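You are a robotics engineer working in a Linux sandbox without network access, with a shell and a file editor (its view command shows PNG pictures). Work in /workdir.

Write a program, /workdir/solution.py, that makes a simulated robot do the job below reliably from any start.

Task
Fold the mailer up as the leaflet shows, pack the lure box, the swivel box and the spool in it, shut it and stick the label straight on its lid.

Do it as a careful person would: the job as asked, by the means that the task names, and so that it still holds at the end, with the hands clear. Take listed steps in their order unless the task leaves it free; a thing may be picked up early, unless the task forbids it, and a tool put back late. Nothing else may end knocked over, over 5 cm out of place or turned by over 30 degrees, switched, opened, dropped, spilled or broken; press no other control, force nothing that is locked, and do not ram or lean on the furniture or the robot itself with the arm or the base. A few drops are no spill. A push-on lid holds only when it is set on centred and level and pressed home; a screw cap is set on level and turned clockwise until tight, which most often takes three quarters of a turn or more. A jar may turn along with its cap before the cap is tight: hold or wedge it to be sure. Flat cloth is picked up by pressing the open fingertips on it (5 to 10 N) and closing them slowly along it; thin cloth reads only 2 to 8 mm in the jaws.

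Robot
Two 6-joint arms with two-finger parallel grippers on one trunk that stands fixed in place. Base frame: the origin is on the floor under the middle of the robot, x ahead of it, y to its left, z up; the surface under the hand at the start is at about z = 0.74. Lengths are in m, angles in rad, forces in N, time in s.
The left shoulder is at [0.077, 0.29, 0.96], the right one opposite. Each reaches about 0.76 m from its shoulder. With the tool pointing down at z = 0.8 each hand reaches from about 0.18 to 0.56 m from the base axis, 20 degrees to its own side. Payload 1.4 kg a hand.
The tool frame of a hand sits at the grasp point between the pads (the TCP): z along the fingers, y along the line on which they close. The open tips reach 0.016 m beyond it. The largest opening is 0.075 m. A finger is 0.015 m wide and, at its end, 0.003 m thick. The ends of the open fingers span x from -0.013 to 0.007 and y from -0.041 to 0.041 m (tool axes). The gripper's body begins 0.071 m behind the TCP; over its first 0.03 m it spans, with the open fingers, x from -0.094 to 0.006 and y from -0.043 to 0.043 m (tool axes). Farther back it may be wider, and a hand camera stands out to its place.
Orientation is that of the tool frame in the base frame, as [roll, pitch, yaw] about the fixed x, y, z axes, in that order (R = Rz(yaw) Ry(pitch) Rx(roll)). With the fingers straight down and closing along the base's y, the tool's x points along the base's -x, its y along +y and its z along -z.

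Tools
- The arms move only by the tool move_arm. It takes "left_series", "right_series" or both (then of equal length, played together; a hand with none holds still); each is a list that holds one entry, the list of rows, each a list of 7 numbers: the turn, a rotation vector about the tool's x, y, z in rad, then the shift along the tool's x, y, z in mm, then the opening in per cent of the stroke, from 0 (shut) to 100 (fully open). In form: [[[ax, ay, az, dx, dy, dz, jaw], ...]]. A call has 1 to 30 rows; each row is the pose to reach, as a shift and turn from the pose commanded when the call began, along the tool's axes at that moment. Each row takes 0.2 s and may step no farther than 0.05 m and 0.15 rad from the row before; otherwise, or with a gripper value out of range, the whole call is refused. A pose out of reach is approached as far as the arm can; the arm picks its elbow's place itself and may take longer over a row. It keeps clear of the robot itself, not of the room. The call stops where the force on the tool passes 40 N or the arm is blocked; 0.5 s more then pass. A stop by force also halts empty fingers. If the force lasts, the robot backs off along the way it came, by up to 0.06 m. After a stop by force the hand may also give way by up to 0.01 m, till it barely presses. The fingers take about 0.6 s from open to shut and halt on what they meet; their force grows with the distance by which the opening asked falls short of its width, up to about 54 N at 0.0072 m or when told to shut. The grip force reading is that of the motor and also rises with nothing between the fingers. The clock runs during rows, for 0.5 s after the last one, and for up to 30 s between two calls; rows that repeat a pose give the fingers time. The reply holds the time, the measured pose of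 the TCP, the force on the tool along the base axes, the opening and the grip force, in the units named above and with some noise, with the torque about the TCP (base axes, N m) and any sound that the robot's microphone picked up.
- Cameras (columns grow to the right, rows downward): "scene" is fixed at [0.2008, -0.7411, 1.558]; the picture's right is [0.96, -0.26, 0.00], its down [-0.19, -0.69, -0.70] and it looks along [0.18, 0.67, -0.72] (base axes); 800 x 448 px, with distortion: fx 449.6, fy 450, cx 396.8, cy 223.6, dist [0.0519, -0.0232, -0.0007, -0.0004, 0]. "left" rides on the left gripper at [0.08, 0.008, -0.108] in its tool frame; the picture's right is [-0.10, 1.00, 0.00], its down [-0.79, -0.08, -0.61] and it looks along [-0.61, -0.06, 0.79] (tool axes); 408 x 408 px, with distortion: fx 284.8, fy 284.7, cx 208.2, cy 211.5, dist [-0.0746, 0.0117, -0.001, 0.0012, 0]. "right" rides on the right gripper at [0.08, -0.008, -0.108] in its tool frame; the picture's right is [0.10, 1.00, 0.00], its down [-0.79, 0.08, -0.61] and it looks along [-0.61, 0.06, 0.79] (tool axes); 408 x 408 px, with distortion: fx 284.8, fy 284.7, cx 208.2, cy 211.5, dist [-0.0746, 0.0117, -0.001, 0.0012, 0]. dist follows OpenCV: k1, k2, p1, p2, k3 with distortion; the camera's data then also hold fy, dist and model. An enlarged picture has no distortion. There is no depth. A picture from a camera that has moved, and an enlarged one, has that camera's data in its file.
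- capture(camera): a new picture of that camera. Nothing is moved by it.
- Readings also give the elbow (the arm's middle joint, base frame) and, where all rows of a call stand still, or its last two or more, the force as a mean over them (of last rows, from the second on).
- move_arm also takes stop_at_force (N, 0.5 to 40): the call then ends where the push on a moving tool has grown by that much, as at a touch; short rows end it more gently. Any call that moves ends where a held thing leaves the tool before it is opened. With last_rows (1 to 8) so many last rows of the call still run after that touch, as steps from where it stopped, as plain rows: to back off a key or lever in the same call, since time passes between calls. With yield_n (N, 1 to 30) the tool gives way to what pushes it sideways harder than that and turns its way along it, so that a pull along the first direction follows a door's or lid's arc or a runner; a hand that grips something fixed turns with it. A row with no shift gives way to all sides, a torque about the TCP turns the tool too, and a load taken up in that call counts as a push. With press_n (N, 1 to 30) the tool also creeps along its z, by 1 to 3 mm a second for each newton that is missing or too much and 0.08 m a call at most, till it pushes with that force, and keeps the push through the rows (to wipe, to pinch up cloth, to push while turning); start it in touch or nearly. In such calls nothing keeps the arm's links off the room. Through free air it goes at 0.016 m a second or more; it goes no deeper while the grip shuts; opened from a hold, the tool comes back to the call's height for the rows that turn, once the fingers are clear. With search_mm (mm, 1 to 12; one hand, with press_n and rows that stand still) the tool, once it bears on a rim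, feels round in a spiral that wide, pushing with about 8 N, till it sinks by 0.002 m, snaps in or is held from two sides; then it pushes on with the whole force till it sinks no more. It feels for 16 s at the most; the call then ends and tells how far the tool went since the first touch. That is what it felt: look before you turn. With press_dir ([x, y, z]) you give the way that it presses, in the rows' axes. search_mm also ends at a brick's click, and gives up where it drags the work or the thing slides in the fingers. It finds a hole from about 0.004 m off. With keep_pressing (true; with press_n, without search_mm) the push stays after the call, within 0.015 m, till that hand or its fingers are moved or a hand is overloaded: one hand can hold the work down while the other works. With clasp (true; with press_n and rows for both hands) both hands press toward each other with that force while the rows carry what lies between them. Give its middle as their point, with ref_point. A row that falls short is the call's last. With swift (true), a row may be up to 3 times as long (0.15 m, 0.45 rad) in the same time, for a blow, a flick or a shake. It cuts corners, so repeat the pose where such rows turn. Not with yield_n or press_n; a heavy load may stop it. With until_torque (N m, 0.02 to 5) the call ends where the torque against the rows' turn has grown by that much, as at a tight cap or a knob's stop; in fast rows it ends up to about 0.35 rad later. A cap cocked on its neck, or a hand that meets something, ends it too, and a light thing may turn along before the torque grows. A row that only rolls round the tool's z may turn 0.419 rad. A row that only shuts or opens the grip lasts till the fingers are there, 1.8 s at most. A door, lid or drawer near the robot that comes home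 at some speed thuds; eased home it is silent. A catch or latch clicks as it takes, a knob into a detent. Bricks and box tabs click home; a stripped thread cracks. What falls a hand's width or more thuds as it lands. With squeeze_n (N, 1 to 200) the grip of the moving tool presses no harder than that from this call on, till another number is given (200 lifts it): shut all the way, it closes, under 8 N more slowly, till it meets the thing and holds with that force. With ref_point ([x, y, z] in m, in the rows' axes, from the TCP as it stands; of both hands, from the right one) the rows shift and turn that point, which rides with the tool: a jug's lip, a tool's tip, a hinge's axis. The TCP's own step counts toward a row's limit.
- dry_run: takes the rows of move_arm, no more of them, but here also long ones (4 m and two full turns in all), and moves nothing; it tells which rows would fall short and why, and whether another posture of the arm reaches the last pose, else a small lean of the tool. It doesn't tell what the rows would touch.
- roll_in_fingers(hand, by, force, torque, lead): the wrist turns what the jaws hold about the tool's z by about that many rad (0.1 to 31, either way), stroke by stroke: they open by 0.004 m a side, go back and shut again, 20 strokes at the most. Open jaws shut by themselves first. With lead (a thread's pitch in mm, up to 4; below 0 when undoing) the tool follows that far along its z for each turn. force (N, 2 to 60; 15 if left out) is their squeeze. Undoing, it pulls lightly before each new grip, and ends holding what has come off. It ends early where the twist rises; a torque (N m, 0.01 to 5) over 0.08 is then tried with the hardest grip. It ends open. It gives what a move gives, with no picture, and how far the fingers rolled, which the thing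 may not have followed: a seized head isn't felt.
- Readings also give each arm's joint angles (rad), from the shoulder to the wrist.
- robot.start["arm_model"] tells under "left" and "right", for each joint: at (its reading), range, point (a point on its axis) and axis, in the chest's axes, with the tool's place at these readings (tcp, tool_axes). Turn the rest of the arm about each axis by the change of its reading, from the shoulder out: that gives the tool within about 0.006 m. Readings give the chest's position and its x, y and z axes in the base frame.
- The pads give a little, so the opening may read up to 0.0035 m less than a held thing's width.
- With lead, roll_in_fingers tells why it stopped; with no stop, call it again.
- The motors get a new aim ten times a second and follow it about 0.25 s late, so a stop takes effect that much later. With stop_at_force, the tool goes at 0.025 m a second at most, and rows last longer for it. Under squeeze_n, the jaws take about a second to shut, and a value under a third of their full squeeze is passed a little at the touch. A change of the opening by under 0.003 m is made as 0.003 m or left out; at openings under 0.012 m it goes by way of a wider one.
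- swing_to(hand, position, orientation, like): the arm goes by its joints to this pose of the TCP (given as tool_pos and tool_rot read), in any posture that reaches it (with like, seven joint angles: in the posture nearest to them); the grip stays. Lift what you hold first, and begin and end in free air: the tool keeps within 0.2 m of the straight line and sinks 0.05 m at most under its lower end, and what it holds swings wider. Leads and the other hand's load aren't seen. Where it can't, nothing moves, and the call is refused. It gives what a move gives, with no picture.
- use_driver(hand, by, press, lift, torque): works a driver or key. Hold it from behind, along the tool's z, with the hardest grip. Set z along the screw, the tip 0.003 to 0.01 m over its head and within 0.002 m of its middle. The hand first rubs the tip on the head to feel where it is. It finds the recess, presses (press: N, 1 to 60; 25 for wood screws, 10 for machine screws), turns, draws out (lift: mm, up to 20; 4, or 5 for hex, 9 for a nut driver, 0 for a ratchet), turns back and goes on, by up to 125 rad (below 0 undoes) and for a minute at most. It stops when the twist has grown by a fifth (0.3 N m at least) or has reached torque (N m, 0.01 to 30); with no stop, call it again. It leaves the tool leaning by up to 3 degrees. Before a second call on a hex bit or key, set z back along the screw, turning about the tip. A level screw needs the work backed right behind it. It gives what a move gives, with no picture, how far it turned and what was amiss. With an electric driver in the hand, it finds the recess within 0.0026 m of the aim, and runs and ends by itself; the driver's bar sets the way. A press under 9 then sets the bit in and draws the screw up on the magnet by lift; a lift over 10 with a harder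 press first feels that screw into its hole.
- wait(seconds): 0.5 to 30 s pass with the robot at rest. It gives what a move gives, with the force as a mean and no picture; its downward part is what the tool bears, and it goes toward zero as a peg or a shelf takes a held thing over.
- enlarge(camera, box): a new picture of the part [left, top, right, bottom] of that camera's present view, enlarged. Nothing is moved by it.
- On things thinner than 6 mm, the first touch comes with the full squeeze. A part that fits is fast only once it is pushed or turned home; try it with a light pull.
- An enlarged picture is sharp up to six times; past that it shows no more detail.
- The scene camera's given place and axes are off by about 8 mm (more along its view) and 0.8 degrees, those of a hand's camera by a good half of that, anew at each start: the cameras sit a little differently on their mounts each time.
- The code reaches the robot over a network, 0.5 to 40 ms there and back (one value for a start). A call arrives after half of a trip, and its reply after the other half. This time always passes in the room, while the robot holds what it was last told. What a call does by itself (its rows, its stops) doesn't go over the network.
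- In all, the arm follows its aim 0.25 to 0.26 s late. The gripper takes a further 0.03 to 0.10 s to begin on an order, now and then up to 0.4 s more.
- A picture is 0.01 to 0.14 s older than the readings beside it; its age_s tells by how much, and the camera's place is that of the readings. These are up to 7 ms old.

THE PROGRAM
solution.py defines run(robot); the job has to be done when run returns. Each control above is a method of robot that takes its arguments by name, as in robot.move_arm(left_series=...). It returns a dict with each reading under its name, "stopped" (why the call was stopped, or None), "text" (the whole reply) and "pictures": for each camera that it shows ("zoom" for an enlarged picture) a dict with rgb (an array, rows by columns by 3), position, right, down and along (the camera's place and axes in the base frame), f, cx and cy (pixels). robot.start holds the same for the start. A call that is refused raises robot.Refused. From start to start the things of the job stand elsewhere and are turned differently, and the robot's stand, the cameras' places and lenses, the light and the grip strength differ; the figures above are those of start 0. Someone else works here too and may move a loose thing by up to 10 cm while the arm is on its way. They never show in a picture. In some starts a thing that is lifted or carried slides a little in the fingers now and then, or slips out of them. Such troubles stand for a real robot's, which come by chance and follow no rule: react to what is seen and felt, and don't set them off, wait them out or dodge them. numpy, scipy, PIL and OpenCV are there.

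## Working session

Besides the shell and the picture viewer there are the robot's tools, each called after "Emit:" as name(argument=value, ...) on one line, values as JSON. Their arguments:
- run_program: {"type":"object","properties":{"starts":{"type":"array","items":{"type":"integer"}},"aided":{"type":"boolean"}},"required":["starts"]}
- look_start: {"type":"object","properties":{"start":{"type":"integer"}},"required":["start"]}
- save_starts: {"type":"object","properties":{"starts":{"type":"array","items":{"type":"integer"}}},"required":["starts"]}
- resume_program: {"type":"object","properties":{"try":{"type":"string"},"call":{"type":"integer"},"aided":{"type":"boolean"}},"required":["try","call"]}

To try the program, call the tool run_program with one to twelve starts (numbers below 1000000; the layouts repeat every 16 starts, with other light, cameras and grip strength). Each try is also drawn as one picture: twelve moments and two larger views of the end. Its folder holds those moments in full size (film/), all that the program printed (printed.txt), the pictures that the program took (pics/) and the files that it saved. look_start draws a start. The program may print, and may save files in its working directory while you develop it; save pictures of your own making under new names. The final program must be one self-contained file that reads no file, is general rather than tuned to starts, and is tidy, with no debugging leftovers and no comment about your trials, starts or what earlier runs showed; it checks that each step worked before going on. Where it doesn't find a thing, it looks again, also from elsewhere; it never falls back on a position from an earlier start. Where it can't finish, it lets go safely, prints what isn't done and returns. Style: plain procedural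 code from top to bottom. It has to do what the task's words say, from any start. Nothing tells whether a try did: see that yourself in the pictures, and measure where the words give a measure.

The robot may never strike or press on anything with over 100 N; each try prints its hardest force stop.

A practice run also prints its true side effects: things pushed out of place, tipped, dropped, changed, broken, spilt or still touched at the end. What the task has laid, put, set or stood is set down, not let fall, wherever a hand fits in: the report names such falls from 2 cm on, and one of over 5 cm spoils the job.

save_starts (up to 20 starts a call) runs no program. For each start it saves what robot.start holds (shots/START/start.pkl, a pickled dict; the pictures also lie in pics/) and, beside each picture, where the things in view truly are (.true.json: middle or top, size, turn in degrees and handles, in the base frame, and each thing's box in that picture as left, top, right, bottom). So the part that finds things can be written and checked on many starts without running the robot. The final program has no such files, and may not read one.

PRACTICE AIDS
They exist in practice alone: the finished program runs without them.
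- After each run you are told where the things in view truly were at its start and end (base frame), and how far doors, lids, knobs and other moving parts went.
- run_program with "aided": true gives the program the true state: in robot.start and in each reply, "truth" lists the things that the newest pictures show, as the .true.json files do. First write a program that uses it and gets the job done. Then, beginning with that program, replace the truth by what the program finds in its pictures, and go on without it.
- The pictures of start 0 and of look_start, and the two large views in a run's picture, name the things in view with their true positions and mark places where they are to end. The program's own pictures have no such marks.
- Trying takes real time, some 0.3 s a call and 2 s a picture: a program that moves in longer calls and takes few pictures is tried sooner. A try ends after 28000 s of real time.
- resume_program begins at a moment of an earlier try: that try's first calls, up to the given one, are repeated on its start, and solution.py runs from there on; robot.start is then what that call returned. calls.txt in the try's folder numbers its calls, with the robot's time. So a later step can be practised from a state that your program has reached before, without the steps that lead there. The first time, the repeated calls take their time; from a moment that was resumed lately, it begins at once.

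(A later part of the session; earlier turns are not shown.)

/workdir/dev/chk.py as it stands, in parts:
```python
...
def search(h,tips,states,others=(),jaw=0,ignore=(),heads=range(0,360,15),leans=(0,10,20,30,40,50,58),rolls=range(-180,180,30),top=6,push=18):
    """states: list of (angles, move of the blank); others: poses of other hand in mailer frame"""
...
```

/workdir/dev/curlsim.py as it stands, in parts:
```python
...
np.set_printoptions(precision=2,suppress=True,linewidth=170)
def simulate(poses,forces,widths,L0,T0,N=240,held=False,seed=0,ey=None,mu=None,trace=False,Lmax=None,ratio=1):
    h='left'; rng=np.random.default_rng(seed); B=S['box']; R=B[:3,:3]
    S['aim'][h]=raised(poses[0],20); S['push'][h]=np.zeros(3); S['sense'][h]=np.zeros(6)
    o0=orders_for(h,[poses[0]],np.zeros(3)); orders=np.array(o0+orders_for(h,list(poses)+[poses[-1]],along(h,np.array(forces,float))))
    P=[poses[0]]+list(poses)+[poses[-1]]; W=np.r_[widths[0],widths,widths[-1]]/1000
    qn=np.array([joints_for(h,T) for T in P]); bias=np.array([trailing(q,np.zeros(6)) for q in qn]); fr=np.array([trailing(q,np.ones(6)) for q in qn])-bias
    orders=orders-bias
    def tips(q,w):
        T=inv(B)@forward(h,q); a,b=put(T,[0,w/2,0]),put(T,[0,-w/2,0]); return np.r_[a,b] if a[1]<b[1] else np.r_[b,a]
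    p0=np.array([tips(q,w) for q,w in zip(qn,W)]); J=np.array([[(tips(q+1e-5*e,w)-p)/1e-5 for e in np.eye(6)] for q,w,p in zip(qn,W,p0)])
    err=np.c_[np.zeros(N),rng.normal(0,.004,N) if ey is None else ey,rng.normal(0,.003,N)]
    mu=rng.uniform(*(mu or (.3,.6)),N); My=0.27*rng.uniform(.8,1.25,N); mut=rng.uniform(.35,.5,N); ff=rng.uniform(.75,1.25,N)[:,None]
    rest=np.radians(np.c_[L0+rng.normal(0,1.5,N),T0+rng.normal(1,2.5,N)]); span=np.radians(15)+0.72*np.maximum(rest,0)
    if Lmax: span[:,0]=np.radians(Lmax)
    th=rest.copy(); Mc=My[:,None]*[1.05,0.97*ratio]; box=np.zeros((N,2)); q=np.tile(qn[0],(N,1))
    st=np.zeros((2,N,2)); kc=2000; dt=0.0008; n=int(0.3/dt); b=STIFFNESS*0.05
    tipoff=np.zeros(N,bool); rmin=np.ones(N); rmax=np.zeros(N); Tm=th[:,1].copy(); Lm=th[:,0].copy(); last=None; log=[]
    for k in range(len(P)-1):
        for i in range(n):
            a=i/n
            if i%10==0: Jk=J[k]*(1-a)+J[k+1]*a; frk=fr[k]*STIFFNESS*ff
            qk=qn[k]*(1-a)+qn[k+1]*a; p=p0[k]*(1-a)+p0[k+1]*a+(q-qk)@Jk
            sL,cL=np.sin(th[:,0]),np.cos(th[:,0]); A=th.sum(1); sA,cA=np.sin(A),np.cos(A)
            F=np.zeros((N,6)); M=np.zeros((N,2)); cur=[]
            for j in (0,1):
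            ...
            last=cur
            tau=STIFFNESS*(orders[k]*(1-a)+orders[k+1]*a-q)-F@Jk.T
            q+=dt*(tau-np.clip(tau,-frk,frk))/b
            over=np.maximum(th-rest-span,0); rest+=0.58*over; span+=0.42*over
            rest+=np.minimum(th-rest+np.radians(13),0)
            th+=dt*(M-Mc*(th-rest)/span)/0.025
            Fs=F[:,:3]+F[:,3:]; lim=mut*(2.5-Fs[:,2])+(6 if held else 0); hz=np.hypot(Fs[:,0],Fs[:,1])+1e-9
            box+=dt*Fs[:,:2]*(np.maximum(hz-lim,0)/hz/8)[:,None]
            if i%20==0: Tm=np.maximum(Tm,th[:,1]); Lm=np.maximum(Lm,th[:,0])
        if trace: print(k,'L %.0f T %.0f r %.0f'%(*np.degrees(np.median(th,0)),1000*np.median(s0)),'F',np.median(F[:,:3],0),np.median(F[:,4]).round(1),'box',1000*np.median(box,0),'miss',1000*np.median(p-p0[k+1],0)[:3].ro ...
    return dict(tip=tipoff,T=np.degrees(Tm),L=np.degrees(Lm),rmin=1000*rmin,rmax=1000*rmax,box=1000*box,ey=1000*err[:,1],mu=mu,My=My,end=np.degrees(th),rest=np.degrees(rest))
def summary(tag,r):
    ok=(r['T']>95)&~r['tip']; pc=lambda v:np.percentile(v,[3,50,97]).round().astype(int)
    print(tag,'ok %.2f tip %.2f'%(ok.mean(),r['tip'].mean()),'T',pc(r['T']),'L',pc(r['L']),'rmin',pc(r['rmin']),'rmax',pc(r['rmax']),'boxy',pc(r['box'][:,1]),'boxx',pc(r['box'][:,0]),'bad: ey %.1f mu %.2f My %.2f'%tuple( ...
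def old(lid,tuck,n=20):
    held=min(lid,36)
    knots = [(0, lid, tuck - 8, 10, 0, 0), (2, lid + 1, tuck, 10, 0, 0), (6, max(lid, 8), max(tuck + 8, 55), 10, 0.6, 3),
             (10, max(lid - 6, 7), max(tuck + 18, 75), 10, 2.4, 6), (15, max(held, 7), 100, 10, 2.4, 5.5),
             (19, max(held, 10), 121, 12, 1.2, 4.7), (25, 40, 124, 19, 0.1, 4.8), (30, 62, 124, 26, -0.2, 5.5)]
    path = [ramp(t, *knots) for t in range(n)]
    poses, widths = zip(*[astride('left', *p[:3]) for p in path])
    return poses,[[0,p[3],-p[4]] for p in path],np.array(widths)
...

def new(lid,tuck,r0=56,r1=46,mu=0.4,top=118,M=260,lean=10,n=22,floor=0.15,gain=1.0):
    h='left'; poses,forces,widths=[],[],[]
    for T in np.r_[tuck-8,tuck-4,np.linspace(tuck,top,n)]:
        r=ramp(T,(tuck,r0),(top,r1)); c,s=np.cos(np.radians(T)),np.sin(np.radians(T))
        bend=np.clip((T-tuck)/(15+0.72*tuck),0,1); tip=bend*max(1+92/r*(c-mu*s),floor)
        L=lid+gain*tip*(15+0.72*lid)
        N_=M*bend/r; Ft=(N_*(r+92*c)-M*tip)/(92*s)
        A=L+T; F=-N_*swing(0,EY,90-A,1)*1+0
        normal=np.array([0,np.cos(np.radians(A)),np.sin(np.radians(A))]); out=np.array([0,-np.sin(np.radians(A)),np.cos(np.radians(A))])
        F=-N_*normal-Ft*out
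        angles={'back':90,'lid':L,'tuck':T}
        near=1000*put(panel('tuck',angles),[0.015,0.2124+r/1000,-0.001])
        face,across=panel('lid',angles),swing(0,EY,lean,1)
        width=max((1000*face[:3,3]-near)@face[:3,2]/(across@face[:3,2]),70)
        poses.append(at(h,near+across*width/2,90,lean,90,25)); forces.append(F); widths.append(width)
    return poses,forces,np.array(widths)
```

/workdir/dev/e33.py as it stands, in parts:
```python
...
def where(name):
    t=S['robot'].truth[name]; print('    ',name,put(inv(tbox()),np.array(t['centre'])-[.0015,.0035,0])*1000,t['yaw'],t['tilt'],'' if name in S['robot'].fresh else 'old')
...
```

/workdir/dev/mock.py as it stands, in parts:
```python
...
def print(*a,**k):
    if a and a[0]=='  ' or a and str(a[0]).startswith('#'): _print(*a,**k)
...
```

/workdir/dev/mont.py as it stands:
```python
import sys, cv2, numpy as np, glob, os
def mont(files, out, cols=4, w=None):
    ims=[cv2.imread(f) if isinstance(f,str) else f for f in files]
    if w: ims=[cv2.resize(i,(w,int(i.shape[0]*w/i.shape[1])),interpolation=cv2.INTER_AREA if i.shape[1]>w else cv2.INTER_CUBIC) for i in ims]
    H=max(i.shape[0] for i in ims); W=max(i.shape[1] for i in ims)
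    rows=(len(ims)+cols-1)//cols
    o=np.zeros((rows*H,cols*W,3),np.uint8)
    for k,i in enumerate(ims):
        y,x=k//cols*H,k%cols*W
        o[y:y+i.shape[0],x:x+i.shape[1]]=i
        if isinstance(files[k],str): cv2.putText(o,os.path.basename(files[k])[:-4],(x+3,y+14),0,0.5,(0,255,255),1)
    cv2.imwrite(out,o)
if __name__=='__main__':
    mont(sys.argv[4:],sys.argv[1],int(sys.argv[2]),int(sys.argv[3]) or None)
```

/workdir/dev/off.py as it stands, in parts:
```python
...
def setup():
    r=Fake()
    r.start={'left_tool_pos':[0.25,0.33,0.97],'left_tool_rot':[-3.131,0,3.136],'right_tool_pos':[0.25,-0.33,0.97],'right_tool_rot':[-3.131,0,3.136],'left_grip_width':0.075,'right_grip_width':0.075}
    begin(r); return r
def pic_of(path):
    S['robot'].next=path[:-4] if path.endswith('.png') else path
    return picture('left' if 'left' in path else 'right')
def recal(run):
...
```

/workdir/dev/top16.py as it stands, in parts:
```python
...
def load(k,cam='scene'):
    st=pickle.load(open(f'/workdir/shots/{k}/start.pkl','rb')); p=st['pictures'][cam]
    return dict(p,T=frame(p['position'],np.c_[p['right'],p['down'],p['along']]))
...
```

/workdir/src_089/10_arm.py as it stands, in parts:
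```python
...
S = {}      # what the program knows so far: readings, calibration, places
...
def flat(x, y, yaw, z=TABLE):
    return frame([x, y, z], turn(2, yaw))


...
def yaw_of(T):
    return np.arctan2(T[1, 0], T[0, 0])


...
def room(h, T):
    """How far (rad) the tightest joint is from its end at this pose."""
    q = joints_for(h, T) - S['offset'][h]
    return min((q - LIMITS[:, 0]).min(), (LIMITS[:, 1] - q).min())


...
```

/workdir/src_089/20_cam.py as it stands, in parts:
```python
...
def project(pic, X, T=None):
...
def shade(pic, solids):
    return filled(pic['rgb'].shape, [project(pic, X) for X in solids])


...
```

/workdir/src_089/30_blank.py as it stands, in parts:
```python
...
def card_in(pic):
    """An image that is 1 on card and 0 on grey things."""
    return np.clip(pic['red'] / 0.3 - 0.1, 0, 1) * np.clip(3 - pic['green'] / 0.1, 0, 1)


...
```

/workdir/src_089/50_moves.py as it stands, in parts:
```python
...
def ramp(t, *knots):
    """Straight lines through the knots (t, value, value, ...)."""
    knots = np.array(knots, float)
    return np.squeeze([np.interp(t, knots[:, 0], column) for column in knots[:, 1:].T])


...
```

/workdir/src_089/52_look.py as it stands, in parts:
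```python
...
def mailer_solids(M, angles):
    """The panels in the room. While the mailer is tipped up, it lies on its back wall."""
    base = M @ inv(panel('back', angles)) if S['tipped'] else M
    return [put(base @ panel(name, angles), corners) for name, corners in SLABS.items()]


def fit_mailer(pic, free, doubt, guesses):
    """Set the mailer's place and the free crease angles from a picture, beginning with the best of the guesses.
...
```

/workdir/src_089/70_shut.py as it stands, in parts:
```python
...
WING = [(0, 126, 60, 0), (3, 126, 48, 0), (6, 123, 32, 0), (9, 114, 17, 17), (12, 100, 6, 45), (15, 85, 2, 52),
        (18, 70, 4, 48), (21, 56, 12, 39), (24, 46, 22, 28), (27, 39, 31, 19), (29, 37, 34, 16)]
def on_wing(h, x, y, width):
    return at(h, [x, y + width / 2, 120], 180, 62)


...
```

```bash
cd /workdir; python3 - <<'EOF'
s=open('dev/curlsim.py').read()
s=s.replace("floor=0.15,gain=1.0)","floor=0.4,gain=1.0,squeeze=False)").replace("(across@face[:3,2]),70)","(across@face[:3,2]),ramp(T,(75,70),(112,35)) if squeeze else 70)")
s=s.replace("ratio=1)","ratio=None)").replace("rng.uniform(*(mu or (.3,.6)),N)","rng.uniform(*(mu or (.33,.8)),N)").replace("Mc=My[:,None]*[1.05,0.97*ratio]","Mc=My[:,None]*np.c_[1.05*np.ones(N),0.97*(rng.uniform(.6,1,N) if ratio is None else ratio*np.ones(N))]").replace("rng.uniform(.8,1.25,N); mut","rng.uniform(.75,1.2,N); mut")
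s=s.replace("last=None; log=[]","last=None; entry=np.full(N,np.nan)").replace("if i%20==0: Tm=","if i%20==0: entry=np.where(np.isnan(entry)&(.0919*cL+.0676*cA<0.002),90.5-91.9*sL-67.6*sA-1.5,entry); Tm=")
s=s.replace("return dict(tip=","return dict(entry=np.nan_to_num(entry,nan=-99),tip=").replace("'boxx',pc(r['box'][:,0])","'in',pc(r['entry']),'Lrest',pc(r['rest'][:,0])").replace("ok=(r['T']>95)","ok=(r['T']>88)")
open('dev/curlsim.py','w').write(s)
EOF
cat > dev/c1.py <<'EOF'
exec(open('/workdir/dev/curlsim.py').read())
if sys.argv[1]=='a':
  summary('old first',simulate(*old(6,37,31),6,37))
  for L,T in ((7,58),(12,50),(20,62),(30,65)): summary(f'old second {L} {T}',simulate(*old(L,T,31),L,T))
  for L,T in ((14,40),(22,39)): summary(f'new {L} {T}',simulate(*new(L,T),L,T,held=True))
else:
  for k in (dict(),dict(squeeze=True),dict(r0=54,r1=48),dict(mu=.3),dict(mu=.5),dict(M=220),dict(gain=1.2),dict(r0=58,r1=50),dict(r0=56,r1=40)):
    summary(f'new {k}',simulate(*new(6,37,**k),6,37,held=True))
EOF
python3 dev/c1.py a > /tmp/a.txt & python3 dev/c1.py b; wait; cat /tmp/a.txt
```

```text
new {} ok 1.00 tip 0.00 T [113 122 130] L [14 18 23] rmin [44 52 60] rmax [49 55 63] boxy [0 0 0] in [-99 -99 -99] Lrest [3 6 9] 
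new {'squeeze': True} ok 1.00 tip 0.00 T [109 122 130] L [14 18 23] rmin [42 48 51] rmax [49 55 63] boxy [0 0 0] in [-99 -99 -99] Lrest [3 6 9] 
new {'r0': 54, 'r1': 48} ok 1.00 tip 0.00 T [112 121 129] L [14 19 23] rmin [43 50 58] rmax [48 54 61] boxy [0 0 0] in [-99 -99 -99] Lrest [3 6 9] 
new {'mu': 0.3} ok 1.00 tip 0.00 T [115 122 130] L [16 20 25] rmin [46 53 60] rmax [49 55 63] boxy [0 0 0] in [-99 -99 -99] Lrest [3 6 9] 
new {'mu': 0.5} ok 0.99 tip 0.00 T [112 122 130] L [12 17 21] rmin [39 52 60] rmax [49 55 62] boxy [0 0 0] in [-99 -99 -99] Lrest [3 6 9] bad: ey 4.1 mu 0.35 My 0.26
new {'M': 220} ok 1.00 tip 0.00 T [109 119 127] L [14 18 22] rmin [42 52 60] rmax [49 55 63] boxy [0 0 0] in [-99 -99 -99] Lrest [3 6 9] bad: ey 2.5 mu 0.36 My 0.25
new {'gain': 1.2} ok 1.00 tip 0.00 T [115 122 130] L [15 20 24] rmin [45 53 60] rmax [50 56 63] boxy [0 0 0] in [-99 -99 -99] Lrest [3 6 9] 
new {'r0': 58, 'r1': 50} ok 1.00 tip 0.00 T [113 121 129] L [14 18 23] rmin [47 54 62] rmax [51 57 65] boxy [0 0 0] in [-99 -99 -99] Lrest [3 6 9] 
new {'r0': 56, 'r1': 40} ok 0.99 tip 0.00 T [114 124 132] L [13 18 22] rmin [42 52 60] rmax [49 55 62] boxy [0 0 0] in [-99 -99 -99] Lrest [3 6 9] bad: ey 3.6 mu 0.36 My 0.28
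old first ok 0.71 tip 0.00 T [ 45 108 129] L [22 79 91] rmin [-113   24   33] rmax [37 44 51] boxy [-89   4  23] in [-99 -22  14] Lrest [ 5 37 44] bad: ey 1.2 mu 0.46 My 0.26
old second 7 58 ok 1.00 tip 0.00 T [108 117 130] L [54 77 86] rmin [22 28 37] rmax [39 45 53] boxy [ 0  4 13] in [-23  -3  16] Lrest [22 36 41] 
old second 12 50 ok 0.89 tip 0.00 T [ 82 106 125] L [60 82 88] rmin [12 25 31] rmax [36 43 51] boxy [ 0  8 20] in [-46 -18  10] Lrest [26 39 42] bad: ey 1.1 mu 0.43 My 0.26
old second 20 62 ok 1.00 tip 0.00 T [ 97 111 122] L [66 79 88] rmin [21 26 35] rmax [36 43 52] boxy [ 0  6 18] in [-23  -7   8] Lrest [30 37 42] 
old second 30 65 ok 0.97 tip 0.00 T [ 89 104 120] L [69 80 87] rmin [22 26 34] rmax [35 42 52] boxy [ 0  7 18] in [-27 -12   5] Lrest [31 38 42] bad: ey -2.5 mu 0.61 My 0.26
new 14 40 ok 1.00 tip 0.00 T [113 123 131] L [24 28 32] rmin [44 52 60] rmax [49 55 63] boxy [0 0 0] in [-99 -99 -99] Lrest [11 14 17] 
new 22 39 ok 1.00 tip 0.00 T [113 124 133] L [36 40 45] rmin [44 52 60] rmax [49 55 63] boxy [0 0 0] in [-99 -99 -99] Lrest [19 22 25] 
```

```bash
cd /workdir; cat > dev/c1.py <<'EOF'
exec(open('/workdir/dev/curlsim.py').read())
if sys.argv[1]=='a':
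  summary('old first',simulate(*old(6,37,31),6,37,mu=(.6,.8),ratio=.65,trace=True))
else:
  summary('old second',simulate(*old(7,58,31),7,58,mu=(.6,.8),ratio=.65,trace=True)); print(old(7,58,31)[2].round())
EOF
python3 dev/c1.py a > /tmp/a.txt & python3 dev/c1.py b; wait; tail -22 /tmp/a.txt; ls runs | grep -n "07[6-9]\|08[0-3]"; grep -h -B1 -A1 "Tuck=" runs/07[6-9]*/out.txt runs/07[6-9]*/printed.txt 2>/dev/null | sed -e 's/ [lr][fb]e~*=[0-9-]*//g; s/ [lr][OTI]~*=[0-9-]*//g' | cut -c1-130 | head -70
```

```text
0 L 7 T 59 r 42 F [0. 0. 0.] 0.0 box [0. 0.] miss [0.  0.  0.1]
1 L 7 T 59 r 42 F [0. 0. 0.] 0.0 box [0. 0.] miss [-0.2  0.8  0.6]
2 L 7 T 60 r 43 F [0. 0. 0.] 0.0 box [0. 0.] miss [0.  0.5 0.9]
3 L 8 T 61 r 43 F [-0.06  0.04 -0.29] 0.0 box [0. 0.] miss [-0.5 -0.2 -0.9]
4 L 8 T 65 r 42 F [-0.17  0.18 -0.73] 0.0 box [0. 0.] miss [-1.1 -0.6 -3.2]
5 L 9 T 69 r 41 F [-0.35  0.27 -0.95] 0.0 box [0. 0.] miss [-1.4 -1.2 -5.2]
6 L 9 T 72 r 41 F [-0.52  0.37 -1.19] 0.0 box [0. 0.] miss [-1.8 -1.7 -6.7]
7 L 9 T 76 r 41 F [-0.66  0.56 -1.49] 0.0 box [0. 0.] miss [-2.  -1.7 -8.1]
8 L 9 T 81 r 41 F [-0.83  0.78 -1.78] 0.0 box [0. 0.] miss [-2.2 -1.3 -9.6]
9 L 8 T 85 r 41 F [-1.    0.98 -2.02] 0.0 box [0. 0.] miss [ -2.4  -0.7 -11. ]
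10 L 8 T 90 r 41 F [-1.19  1.19 -2.25] 0.0 box [0. 0.] miss [ -2.7  -0.2 -12.5]
11 L 8 T 95 r 41 F [-1.1   1.19 -2.24] 0.0 box [0. 0.] miss [ -2.8   0.6 -12.6]
12 L 9 T 96 r 41 F [-0.97  1.31 -2.51] 0.0 box [0. 0.] miss [ -2.7  -0.1 -10.4]
13 L 10 T 99 r 41 F [-0.88  1.4  -2.68] 0.0 box [0. 0.] miss [-2.6 -0.2 -9.5]
14 L 10 T 103 r 41 F [-0.78  1.51 -2.86] 0.0 box [0. 0.] miss [-2.6 -0.4 -8.6]
15 L 10 T 106 r 41 F [-0.67  1.67 -3.  ] 0.0 box [0. 0.] miss [-2.5 -0.6 -7.6]
16 L 12 T 109 r 41 F [-0.51  1.72 -3.19] 0.0 box [0. 0.] miss [-2.4 -1.6 -6.1]
17 L 13 T 112 r 42 F [-0.33  1.79 -3.37] 0.0 box [0. 0.] miss [-2.3 -2.9 -5. ]
18 L 14 T 115 r 42 F [-0.14  1.92 -3.55] 0.0 box [0. 0.] miss [-2.1 -4.  -3.8]
19 L 15 T 119 r 42 F [ 0.05  2.02 -3.63] 0.0 box [0. 0.] miss [-2.  -5.  -2.7]
20 L 18 T 119 r 43 F [ 0.14  1.78 -3.59] -0.1 box [0. 0.] miss [-2.  -3.4 -1.8]
21 L 21 T 119 r 43 F [ 0.27  1.8  -3.5 ] -0.6 box [0. 0.] miss [-1.9 -2.  -0.6]
22 L 24 T 119 r 43 F [ 0.47  2.   -3.32] -1.0 box [0. 0.] miss [-1.7 -0.6  1.2]
23 L 27 T 120 r 44 F [ 0.68  2.28 -3.06] -1.4 box [0. 0.] miss [-1.6  0.4  3. ]
24 L 31 T 119 r 43 F [ 0.81  2.74 -2.49] -1.6 box [0. 0.] miss [-1.4 -0.1  4. ]
25 L 36 T 118 r 43 F [ 0.89  3.2  -1.7 ] -1.7 box [0. 0.] miss [-1.3 -1.6  4.5]
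26 L 41 T 116 r 42 F [ 0.87  3.52 -0.83] -1.5 box [0. 0.] miss [-1.3 -3.3  4.3]
27 L 46 T 114 r 41 F [0.86 3.63 0.11] -1.2 box [0. 0.] miss [-1.2 -5.   4. ]
28 L 51 T 112 r 40 F [0.81 3.62 0.74] -0.6 box [0. 0.] miss [-1.2 -7.3  3.1]
29 L 59 T 106 r 38 F [0.26 3.32 0.89] 0.2 box [0. 0.] miss [ -1.1 -10.9   1.1]
30 L 70 T 95 r 32 F [-0.17  2.66  0.83] 0.9 box [0.13 1.79] miss [ -1.2 -14.3  -1.9]
31 L 74 T 90 r 29 F [-0.24  2.86  0.89] 0.4 box [0.27 2.89] miss [ -1.4 -14.9  -5.4]
old second ok 1.00 tip 0.00 T [114 120 130] L [55 74 85] rmin [22 29 40] rmax [41 45 52] boxy [0 3 9] in [-12   1  15] Lrest [23 34 41] 
[70. 70. 70. 70. 70. 70. 70. 70. 70. 70. 69. 65. 60. 55. 51. 46. 45. 44. 42. 41. 40. 40. 40. 40. 40. 40. 41. 41. 42. 43. 45.]
11 L 12 T 81 r 36 F [-0.49  1.62 -4.13] 0.0 box [0. 0.] miss [-2.  -0.3 -7.4]
12 L 12 T 81 r 36 F [-0.31  1.81 -4.51] 0.0 box [0. 0.] miss [-1.9 -0.7 -4.4]
13 L 13 T 86 r 36 F [-0.25  1.91 -4.59] 0.0 box [0. 0.] miss [-1.8 -1.  -3.7]
14 L 13 T 92 r 36 F [-0.24  1.96 -4.52] 0.0 box [0. 0.] miss [-1.8 -1.  -3.6]
15 L 12 T 98 r 36 F [-0.24  1.96 -4.42] 0.0 box [0. 0.] miss [-1.8 -0.8 -3.3]
16 L 13 T 103 r 37 F [-0.17  1.85 -4.37] 0.0 box [0. 0.] miss [-1.7 -1.4 -2.8]
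17 L 15 T 108 r 37 F [-0.07  1.8  -4.39] 0.0 box [0. 0.] miss [-1.7 -2.4 -2.2]
18 L 16 T 112 r 38 F [ 0.06  1.79 -4.47] 0.0 box [0. 0.] miss [-1.6 -3.3 -1.4]
19 L 17 T 117 r 38 F [ 0.22  1.79 -4.61] 0.0 box [0. 0.] miss [-1.5 -4.3 -0.5]
20 L 19 T 118 r 40 F [ 0.21  1.53 -4.55] 0.0 box [0. 0.] miss [-1.4 -2.9 -0.4]
21 L 21 T 119 r 43 F [ 0.24  1.52 -4.22] -0.4 box [0. 0.] miss [-1.3 -2.1  0.3]
22 L 24 T 119 r 43 F [ 0.4   1.74 -4.  ] -0.8 box [0. 0.] miss [-1.1 -0.7  1.5]
23 L 27 T 119 r 43 F [ 0.54  2.13 -3.58] -1.2 box [0. 0.] miss [-0.9 -0.4  2.7]
24 L 33 T 118 r 42 F [ 0.64  2.7  -2.75] -1.5 box [0. 0.] miss [-0.8 -1.2  3.6]
25 L 38 T 117 r 42 F [ 0.72  3.2  -1.82] -1.6 box [0. 0.] miss [-0.8 -3.   3.9]
26 L 42 T 115 r 41 F [ 0.74  3.5  -0.93] -1.4 box [0. 0.] miss [-0.7 -4.5  3.8]
27 L 47 T 113 r 41 F [ 0.76  3.67 -0.04] -1.1 box [0. 0.] miss [-0.7 -6.3  3.6]
28 L 52 T 110 r 40 F [0.73 3.59 0.6 ] -0.5 box [0. 0.] miss [-0.7 -8.7  2.6]
29 L 60 T 105 r 37 F [0.18 3.24 0.75] 0.2 box [0. 0.] miss [ -0.7 -11.7   0.7]
30 L 71 T 93 r 31 F [-0.19  2.55  0.76] 0.9 box [0.4  2.28] miss [ -0.9 -14.4  -2.1]
31 L 75 T 87 r 29 F [-0.24  2.83  0.79] 0.5 box [0.43 3.69] miss [ -1.1 -15.1  -5.9]
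old first ok 1.00 tip 0.00 T [109 120 131] L [54 75 85] rmin [22 28 36] rmax [41 45 52] boxy [0 4 9] in [-19   0  16] Lrest [23 35 41] 
134:076_start31
135:077_start31
136:078_start31
137:079_start31
138:080_start31
139:081_start31
140:082_start31
141:083_start31
  [336] look l 1.00 M(474,-15,-65) err(-1,-3,-0.3) Lid=6/5 Tuck=39/40
[341] in: M(485,-3,741,y-64,t0) F=90 B=91 Lid=51 Tuck=130 lW=89 rW~=88
[0.9 0.6 3.1] 0.0435 44.57197489249077
[344] on: M(485,-3,741,y-64,t0) F=90 B=91 Lid=51 Tuck=122 lW=89 rW~=88
[0.5 4.5 1.6] 0.0481
[347] on: M(485,-3,741,y-64,t0) F=89 B=91 Lid=50 Tuck=111 lW=89 rW~=88
[-0.2 11.9 -2.2] 0.066
[350] on: M(485,-3,741,y-64,t0) F=89 B=91 Lid=52 Tuck=111 lW=89 rW~=88
[-1.3 20.6 -0.6] 0.075
[353] on: M(485,-3,741,y-64,t0) F=88 B=91 Lid=58 Tuck=110 lW=89 rW~=88
[-1.3 21.5  5.5] 0.075
  [358] look l 0.97 M(466,-26,-68) err(-2,-2,-0.0) Lid=33/34 Tuck=72/71
[363] in: M(471,-15,741,y-65,t0) F=91 B=91 Lid=86 Tuck=49 lW=89 rW~=88
[11.1  0.   1.5] 0.0451 44.57197489249077
[366] on: M(471,-15,741,y-65,t0) F=91 B=91 Lid=86 Tuck=48 lW=89 rW~=88
[11.2  7.1 -7.6] 0.0478
[369] on: M(450,-26,741,y-61,t0) F=91 B=91 Lid=86 Tuck=52 lW=89 rW~=88
[  8.    2.1 -11.8] 0.066
[372] on: M(445,-26,741,y-60,t0) F=91 B=91 Lid=86 Tuck=52 lW=89 rW~=88
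[ 9.9  7.4 -3.3] 0.0743
[375] on: M(445,-26,741,y-60,t0) F=91 B=91 Lid=87 Tuck=40 lW=89 rW~=88
[10.4  7.  11.5] 0.0743
  [380] look l 0.96 M(434,-54,-59) err(-1,-1,0.1) Lid=55/53 Tuck=57/56
[385] in: M(442,-44,741,y-56,t0) F=91 B=91 Lid=86 Tuck=52 lW=89 rW=89
[12.6  1.1  4. ] 0.043 44.57197489249077
[388] on: M(442,-45,742,y-55,t0) F=91 B=91 Lid=86 Tuck=52 lW=89 rW=89
[12.7  8.7 -6.3] 0.0483
[391] on: M(427,-58,743,y-52,t2) F=91 B=91 Lid=86 Tuck=52 lW=89 rW=89
[ 9.3  5.3 -9.9] 0.066
[394] on: M(421,-61,741,y-50,t0) F=91 B=91 Lid=86 Tuck=49 lW=89 rW=89
[ 9.5  9.9 -2.6] 0.0745
[397] on: M(421,-61,741,y-49,t0) F=91 B=91 Lid=87 Tuck=39 lW=89 rW=89
[10.1  9.6 13.2] 0.0745
  [402] look l 0.97 M(407,-88,-48) err(-2,-1,0.6) Lid=56/54 Tuck=56/56
[407] in: M(416,-79,741,y-45,t0) F=91 B=91 Lid=86 Tuck=56 lW=89 rW=89
[11.8  5.7  5.6] 0.0444 44.57197489249077
[410] on: M(416,-80,742,y-45,t0) F=91 B=91 Lid=86 Tuck=54 lW=89 rW=89
[12.5 12.9 -5.3] 0.0499
[413] on: M(395,-97,741,y-39,t0) F=91 B=91 Lid=86 Tuck=54 lW=89 rW=89
[13.1  3.7 -9.7] 0.0662
[416] on: M(392,-99,741,y-38,t0) F=91 B=91 Lid=86 Tuck=49 lW=89 rW=89
[13.2  9.8 -2.2] 0.0745
[419] on: M(393,-99,741,y-38,t0) F=91 B=91 Lid=87 Tuck=40 lW=89 rW=89
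[13.2  9.3 15.1] 0.0743
  [424] look l 0.95 M(384,-132,-36) err(-4,1,-0.3) Lid=56/54 Tuck=55/56
[429] in: M(395,-128,741,y-34,t0) F=91 B=91 Lid=85 Tuck=58 lW=89 rW=89
[8.  5.6 7. ] 0.0437 44.57197489249077
[432] on: M(395,-128,741,y-34,t0) F=91 B=91 Lid=86 Tuck=55 lW=89 rW=89
[ 9.1 13.3 -3.4] 0.0474
[435] on: M(384,-147,741,y-32,t0) F=91 B=91 Lid=86 Tuck=54 lW=89 rW=89
[ 6.7 10.6 -7.3] 0.0658
[438] on: M(380,-159,741,y-31,t0) F=91 B=91 Lid=86 Tuck=54 lW=89 rW=89
[3.8 9.7 0.9] 0.0747
[441] on: M(380,-159,741,y-31,t0) F=91 B=91 Lid=86 Tuck=45 lW=89 rW=89
[ 4.1  9.3 17. ] 0.0745
  ! 445 None ['left hand out of reach, approached as far as the arm can: row 9 (row 9: joint 4 at its end (1 is at the shoulder); 
  [449] look l 0.88 M(371,-189,-31) err(-7,1,0.1) Lid=55/54 Tuck=54/56
  ! 452 None ['left hand out of reach, approached as far as the arm can: row 3 (row 3: the arm would meet the other arm; short by 
--
  [336] look l 1.00 M(474,-15,-65) err(-0,-3,-0.3) Lid=6/5 Tuck=39/40
[340] in: M(483,-3,742,y-64,t0) F=90 Lid=12 Tuck=74 lW=87 rW=88
Traceback (most recent call last):
--
  [336] look l 1.00 M(474,-15,-65) err(-0,-3,-0.3) Lid=6/5 Tuck=39/40
[340] in: M(483,-3,742,y-64,t0) F=90 Lid=12 Tuck=73 lW=87 rW=88
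[ 4.7  3.6 -7. ] 0.0702 70
[342] in: M(483,-3,741,y-64,t0) F=90 Lid=18 Tuck=117 lW=87 rW=88
[ 2.9 -3.3  0.7] 0.0405 40
[344] in: M(485,-3,741,y-64,t0) F=89 Lid=70 Tuck=106 lW=89 rW=89
[  2.7 -10.8  -5.2] 0.0435 44
```

```bash
cd /workdir; cat > dev/w1.py <<'EOF'
exec(open('/workdir/dev/off.py').read())
import pickle,re
setup()
runs=sorted(glob.glob('runs/084_start*'))[int(sys.argv[1])::2]
for d in runs:
    out=open(d+'/out.txt').read()
    m=re.search(r'== pack (\d+)',out); e=re.search(r'== T (\d+)',out)
    if not m or not e: continue
    res=[]
    for f in sorted(glob.glob(d+'/look*.pkl')):
        n=int(f[-7:-4])
        if not int(m[1])<n<=int(e[1])+3: continue
        pic,free,st,t=pickle.load(open(f,'rb')); S.update(st)
        ws=[w for w in (('wing',-1),('wing',1)) if t.get(w,0)>60]
        if not ws: continue
        S['angles']=dict(S['angles'],**{k:t[k] for k in ('lid','tuck') if k in free})
        ok=fit_mailer(pic,tuple(k for k in free if k not in ws)+tuple(ws),1,({w:88 for w in ws},))
        res.append(pic['camera'][0]+':'+','.join('%s%.0f/%.0f'%('lr'[w[1]>0],S['angles'][w],t[w]) for w in ws))
    print(d[-2:],' '.join(res),flush=True)
EOF
(timeout 100 python3 dev/w1.py 0 > /tmp/a.txt 2>&1 &) ; timeout 100 python3 dev/w1.py 1; sleep 2; cat /tmp/a.txt; ls runs/089_start126; ls runs/089_start126/pics | grep png | tail -22 | tr '\n' ' '
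```

```text
33 r:r45/90 r:r58/90 l:r88/90 l:l63/90,r88/90 r:l95/90,r91/90 l:l90/90,r100/90 l:l75/90,r103/90 l:l79/90,r99/90
35 r:r48/93 r:r45/93 l:r88/93 l:l76/92,r88/92 r:l93/92,r89/92 l:l90/92,r103/92 l:l81/92,r102/92 l:l80/92,r102/92
38 r:r70/92 r:r66/92 l:r88/92 l:l52/91,r90/92 r:l93/91,r84/92 l:l82/91,r101/92 l:l71/91,r102/92 l:l71/91,r100/92
43 r:r73/91 r:r61/91 l:r93/91 l:l83/91,r88/91 r:l93/91,r90/91 l:l81/91,r100/91 l:l64/91,r102/91 l:l66/91,r99/91
46 r:r65/91 r:r62/91 l:r90/91 l:l67/90,r88/91 r:l94/90,r91/91 l:l82/90,r101/91 l:l45/90,r101/91 l:l48/90,r100/91
32 r:r56/91 r:r49/91 l:r93/91 l:l55/92,r88/91 r:l95/92,r86/91 l:l77/92,r100/91 l:l56/92,r100/91 l:l61/92,r99/91
36 r:r72/92 r:r72/91 l:r88/91 l:l53/90,r88/91 r:l93/90,r90/91 l:l77/90,r100/91 l:l68/90,r101/91 l:l67/90,r99/91
39 r:r52/92 r:r49/92 l:r88/92 l:l49/92,r88/92 r:l94/92,r88/92 l:l82/92,r100/92 l:l67/92,r98/92 l:l58/92,r99/92
42 r:r51/92 r:r50/92 l:r88/92 l:l66/89,r88/92 r:l90/89,r86/92 l:l86/89,r102/92 l:l75/89,r103/91 l:l73/89,r101/91
44 r:r65/91 r:r59/91 l:r88/91 l:l86/89,r88/91 r:l94/89,r90/91 l:l85/89,r101/90 l:l78/89,r102/90 l:l82/89,r100/90
calls.txt
film
film.png
pics
printed.txt
solution.py
317_left.png 319_left.png 323_left.png 336_left.png 339_left.png 349_right.png 359_right.png 366_right.png 373_left.png 383_left.png 392_right.png 397_left.png 407_left.png 412_left.png 425_left.png 437_left.png 447_left.png 449_left.png 461_left.png 481_left.png 499_left.png 501_left.png 
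```

```bash
cd /workdir; python3 dev/mont.py /tmp/m.png 4 1600 runs/089_start126/pics/{349_right,359_right,366_right,373_left,383_left,392_right,397_left,407_left}.png; python3 - <<'EOF'
import pickle,glob,cv2,re
d='runs/084_start35'; out=open(d+'/out.txt').read()
print(out[out.index('== pack'):out.index('== T')][:3000])
EOF
```

```text
== pack 319 632
  [321] look l 0.92 M(459,8,-56) err(1,1,-1.4) 
shift left [445.  52.] -82.0 ease -97 23
  [331] look r 0.96 M(452,59,-81) err(5,-4,-0.8) B=91/90
[337] wing: M(445,55,742,y-81,t0) F=90 B~=90 Tuck~=-1 lfe=89 lbe~=89 lO=90 lT=82 lI=97 rfe~=89 rbe=89 rO=90 rT=82 rI=98 rW=90
[-0.6  2.  -0.4] 0.0539
[340] wing: M(445,55,742,y-81,t0) F=90 B~=90 Tuck~=-1 lfe=89 lbe~=89 lO=90 lT=82 lI=97 rfe~=89 rbe=89 rO=90 rT=81 rI=98 rW=93
[ 1.5  2.5 -0.1] 0.0536
  [342] look r 0.98 M(452,55,-82) err(0,-3,-0.1) B=91/90 rW=92/93
  [348] look r 0.96 M(449,57,-81) err(3,-1,-1.1) 
shift right [449.4  57.5] -80.88239931912851 ease 50 50
  [355] look l 0.88 M(445,52,-80) err(-0,3,-0.7) B=92/90
[361] wing: M(443,54,742,y-80,t0) F=90 B=90 Lid~=1 Tuck~=-1 lfe~=89 lbe=89 lO~=90 lT=82 lI~=97 lW=89 rfe=89 rbe~=89 rO=90 rT=81 rI=98 rW=92
[-0.8  1.2  2.5] 0.0542
[364] wing: M(443,54,742,y-80,t0) F=90 B=90 Lid~=1 Tuck~=-1 lfe~=89 lbe=89 lO~=90 lT=82 lI~=98 lW=92 rfe=89 rbe~=89 rO=90 rT=81 rI=98 rW=92
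[-2.3  3.8  3.7] 0.0539
  [366] look l 0.89 M(441,55,-80) err(3,5,-0.9) B=91/90 lW=92/92
== W 367 736
shift right [452.  33.] -59.99999999999999 ease -3 23
== wings 373 749
  [375] look r 1.00 M(462,37,-61) err(1,-3,-0.5) Lid=2/2
[379] held: M(456,36,741,y-61,t0) F=90 B=90 Lid=2 Tuck=-1 lfe~=89 lbe~=89 lO~=90 lT~=82 lI~=98 lW~=92 rfe=90 rbe=90 rO=90 rT=89 rI=90 rW=92
[-2.7 -3.8 -5.7]
  [381] look l 0.91 M(454,39,-60) err(6,3,-2.0) Lid=2/2 Tuck=-2/-1
[385] pinched: M(456,36,741,y-61,t0) F=90 B=90 Lid=2 Tuck=-1 lfe~=89 lbe~=89 lO~=90 lT=82 lI=98 lW=92 rfe=90 rbe~=90 rO=90 rT=90 rI=90 rW=92
[0.6 1.4 1.2] 0.0023
[387] tuck: M(455,34,741,y-59,t0) F=90 B~=89 Lid=3 Tuck=80 lfe~=89 lbe~=89 lO~=90 lT=82 lI~=98 lW=92 rfe=90 rbe~=90 rO=90 rT=90 rI=89 rW=92
76 [ 4.7  2.  -0.1]
  [394] look l 0.91 M(457,33,-61) err(2,3,-0.2) Lid=4/4 Tuck=38/40
```

View /tmp/m.png

```text
read_image /tmp/m.png failed: ret.returncode=1, ret.stderr=b'convert: the picture is 6400x3200 pixels; each side may be at most 4096\n'
```

```bash
cd /workdir; python3 dev/mont.py /tmp/m.png 4 408 runs/089_start126/pics/{349_right,359_right,366_right,373_left,383_left,392_right,397_left,407_left}.png
```

```text
(no output)
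```

View /tmp/m.png

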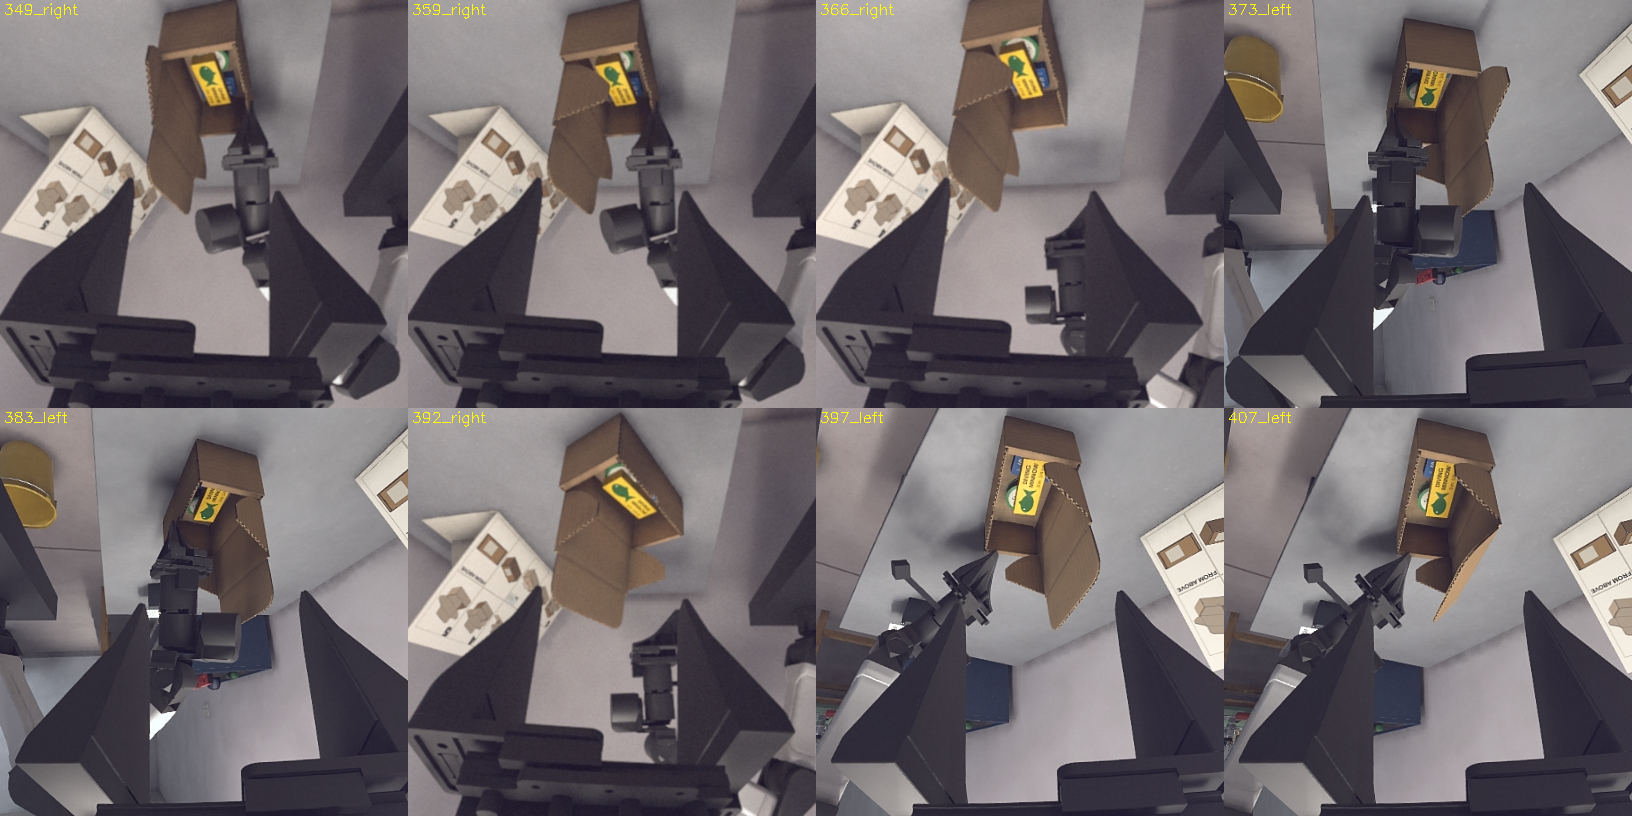

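```bash
cd /workdir; sed -n 349,384p runs/089_start126/calls.txt | tr '\n' ';'; echo; cat runs/089_start126/printed.txt | head; cat > dev/w2.py <<'EOF'
exec(open('/workdir/dev/off.py').read())
import pickle
fs=recal('089_start126')
A={'front':90,'back':90,'lid':2,'tuck':0,('wing',-1):88,('wing',1):90}
st=pickle.load(open(sorted(glob.glob('runs/084_start35/look37*.pkl'))[-1],'rb'))[2]
A={**st['angles'],**A}; ims=[]
def over(pic):
    im=cv2.resize(pic['rgb'],None,fx=3,fy=3)[...,::-1].copy()
    for X in mailer_solids(S['box'],S['angles']): cv2.polylines(im,[cv2.convexHull(np.int32(8*(3*project(pic,X)+1)))],True,(255,0,0),1,cv2.LINE_AA,3)
    return im[0:760,330:950]
for n,g in (('373_left',(.45,.04,-82)),('383_left',(.45,.04,-82)),('392_right',(.47,.03,-62)),('397_left',(.47,.03,-62))):
    pic=pic_of(f'runs/089_start126/pics/{n}.png'); card=card_in(pic); ev=(2*card-1)*(pic['hidden']==0)
    S['angles']=dict(A); 
    if n[:3]=='373': S['angles'][('wing',-1)]=0
    best=max((flat(g[0]+x,g[1]+y,np.radians(g[2]+a)) for x in np.arange(-.06,.061,.02) for y in np.arange(-.1,.101,.02) for a in (-15,0,15)),key=lambda M:ev[shade(pic,mailer_solids(M,S['angles']))>0].sum())
    S['box']=best; fit_mailer(pic,('lid',),2,({},)); ok=fit_mailer(pic,('lid','tuck',('wing',-1),('wing',1)),1,({},))
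    print(n,ok,S['box'][:2,3].round(3),np.degrees(yaw_of(S['box'])).round(1),{k:round(S['angles'][k]) for k in ('lid','tuck',('wing',-1),('wing',1))})
    if n[:3]=='373':
        for t in (0,6,12,18,24,29):
            P=on_wing('left',*ramp(t,*WING)); print(t,round(room('left',P),2),end='; ')
        print(S['offset'])
    ims.append(over(pic))
cv2.imwrite('/tmp/m.png',np.hstack(ims))
EOF
python3 dev/w2.py
```

```text
349 711.0 s move_arm;350 712.5 s move_arm;351 716.6 s move_arm;352 718.9 s move_arm;353 720.5 s move_arm;354 721.8 s move_arm;355 725.3 s move_arm;356 725.3 s capture;357 726.8 s move_arm;358 727.9 s move_arm;359 731.2 s move_arm;360 732.1 s move_arm;361 732.1 s capture;362 735.9 s move_arm;363 736.8 s move_arm;364 743.3 s move_arm;365 744.0 s move_arm;366 745.4 s move_arm;367 746.7 s move_arm;368 748.0 s move_arm;369 752.4 s move_arm;370 753.5 s move_arm;371 754.6 s move_arm;372 757.7 s move_arm;373 757.7 s capture;374 761.2 s move_arm;375 762.1 s move_arm;376 769.2 s move_arm;377 769.9 s move_arm;378 771.2 s move_arm;379 772.5 s move_arm;380 773.9 s move_arm;381 778.2 s move_arm;382 779.3 s move_arm;383 780.4 s move_arm;384 783.4 s move_arm;
Gave up: a move was cut short. Not done: shut the lid; stick the label on; see that the lid is still shut.
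cal True
373_left False [ 0.45 -0.06] -82.0 {'lid': 2, 'tuck': 0, ('wing', -1): 0, ('wing', 1): 90}
0 0.57; 6 0.58; 12 0.62; 18 0.66; 24 0.69; 29 0.69; {'left': array([ 0.0345298 ,  0.0032352 ,  0.00436989, -0.01611866, -0.00832514,
       -0.05490538]), 'right': array([-0.04122547,  0.003131  ,  0.01505625,  0.05509782, -0.02934659,
       -0.00819032])}
383_left False [ 0.47 -0.06] -67.0 {'lid': 2, 'tuck': 0, ('wing', -1): 88, ('wing', 1): 90}
392_right True [ 0.425 -0.021] -67.6 {'lid': -3, 'tuck': 3, ('wing', -1): 71, ('wing', 1): 97}
397_left True [ 0.42  -0.026] -67.6 {'lid': -3, 'tuck': 1, ('wing', -1): 82, ('wing', 1): 97}
```

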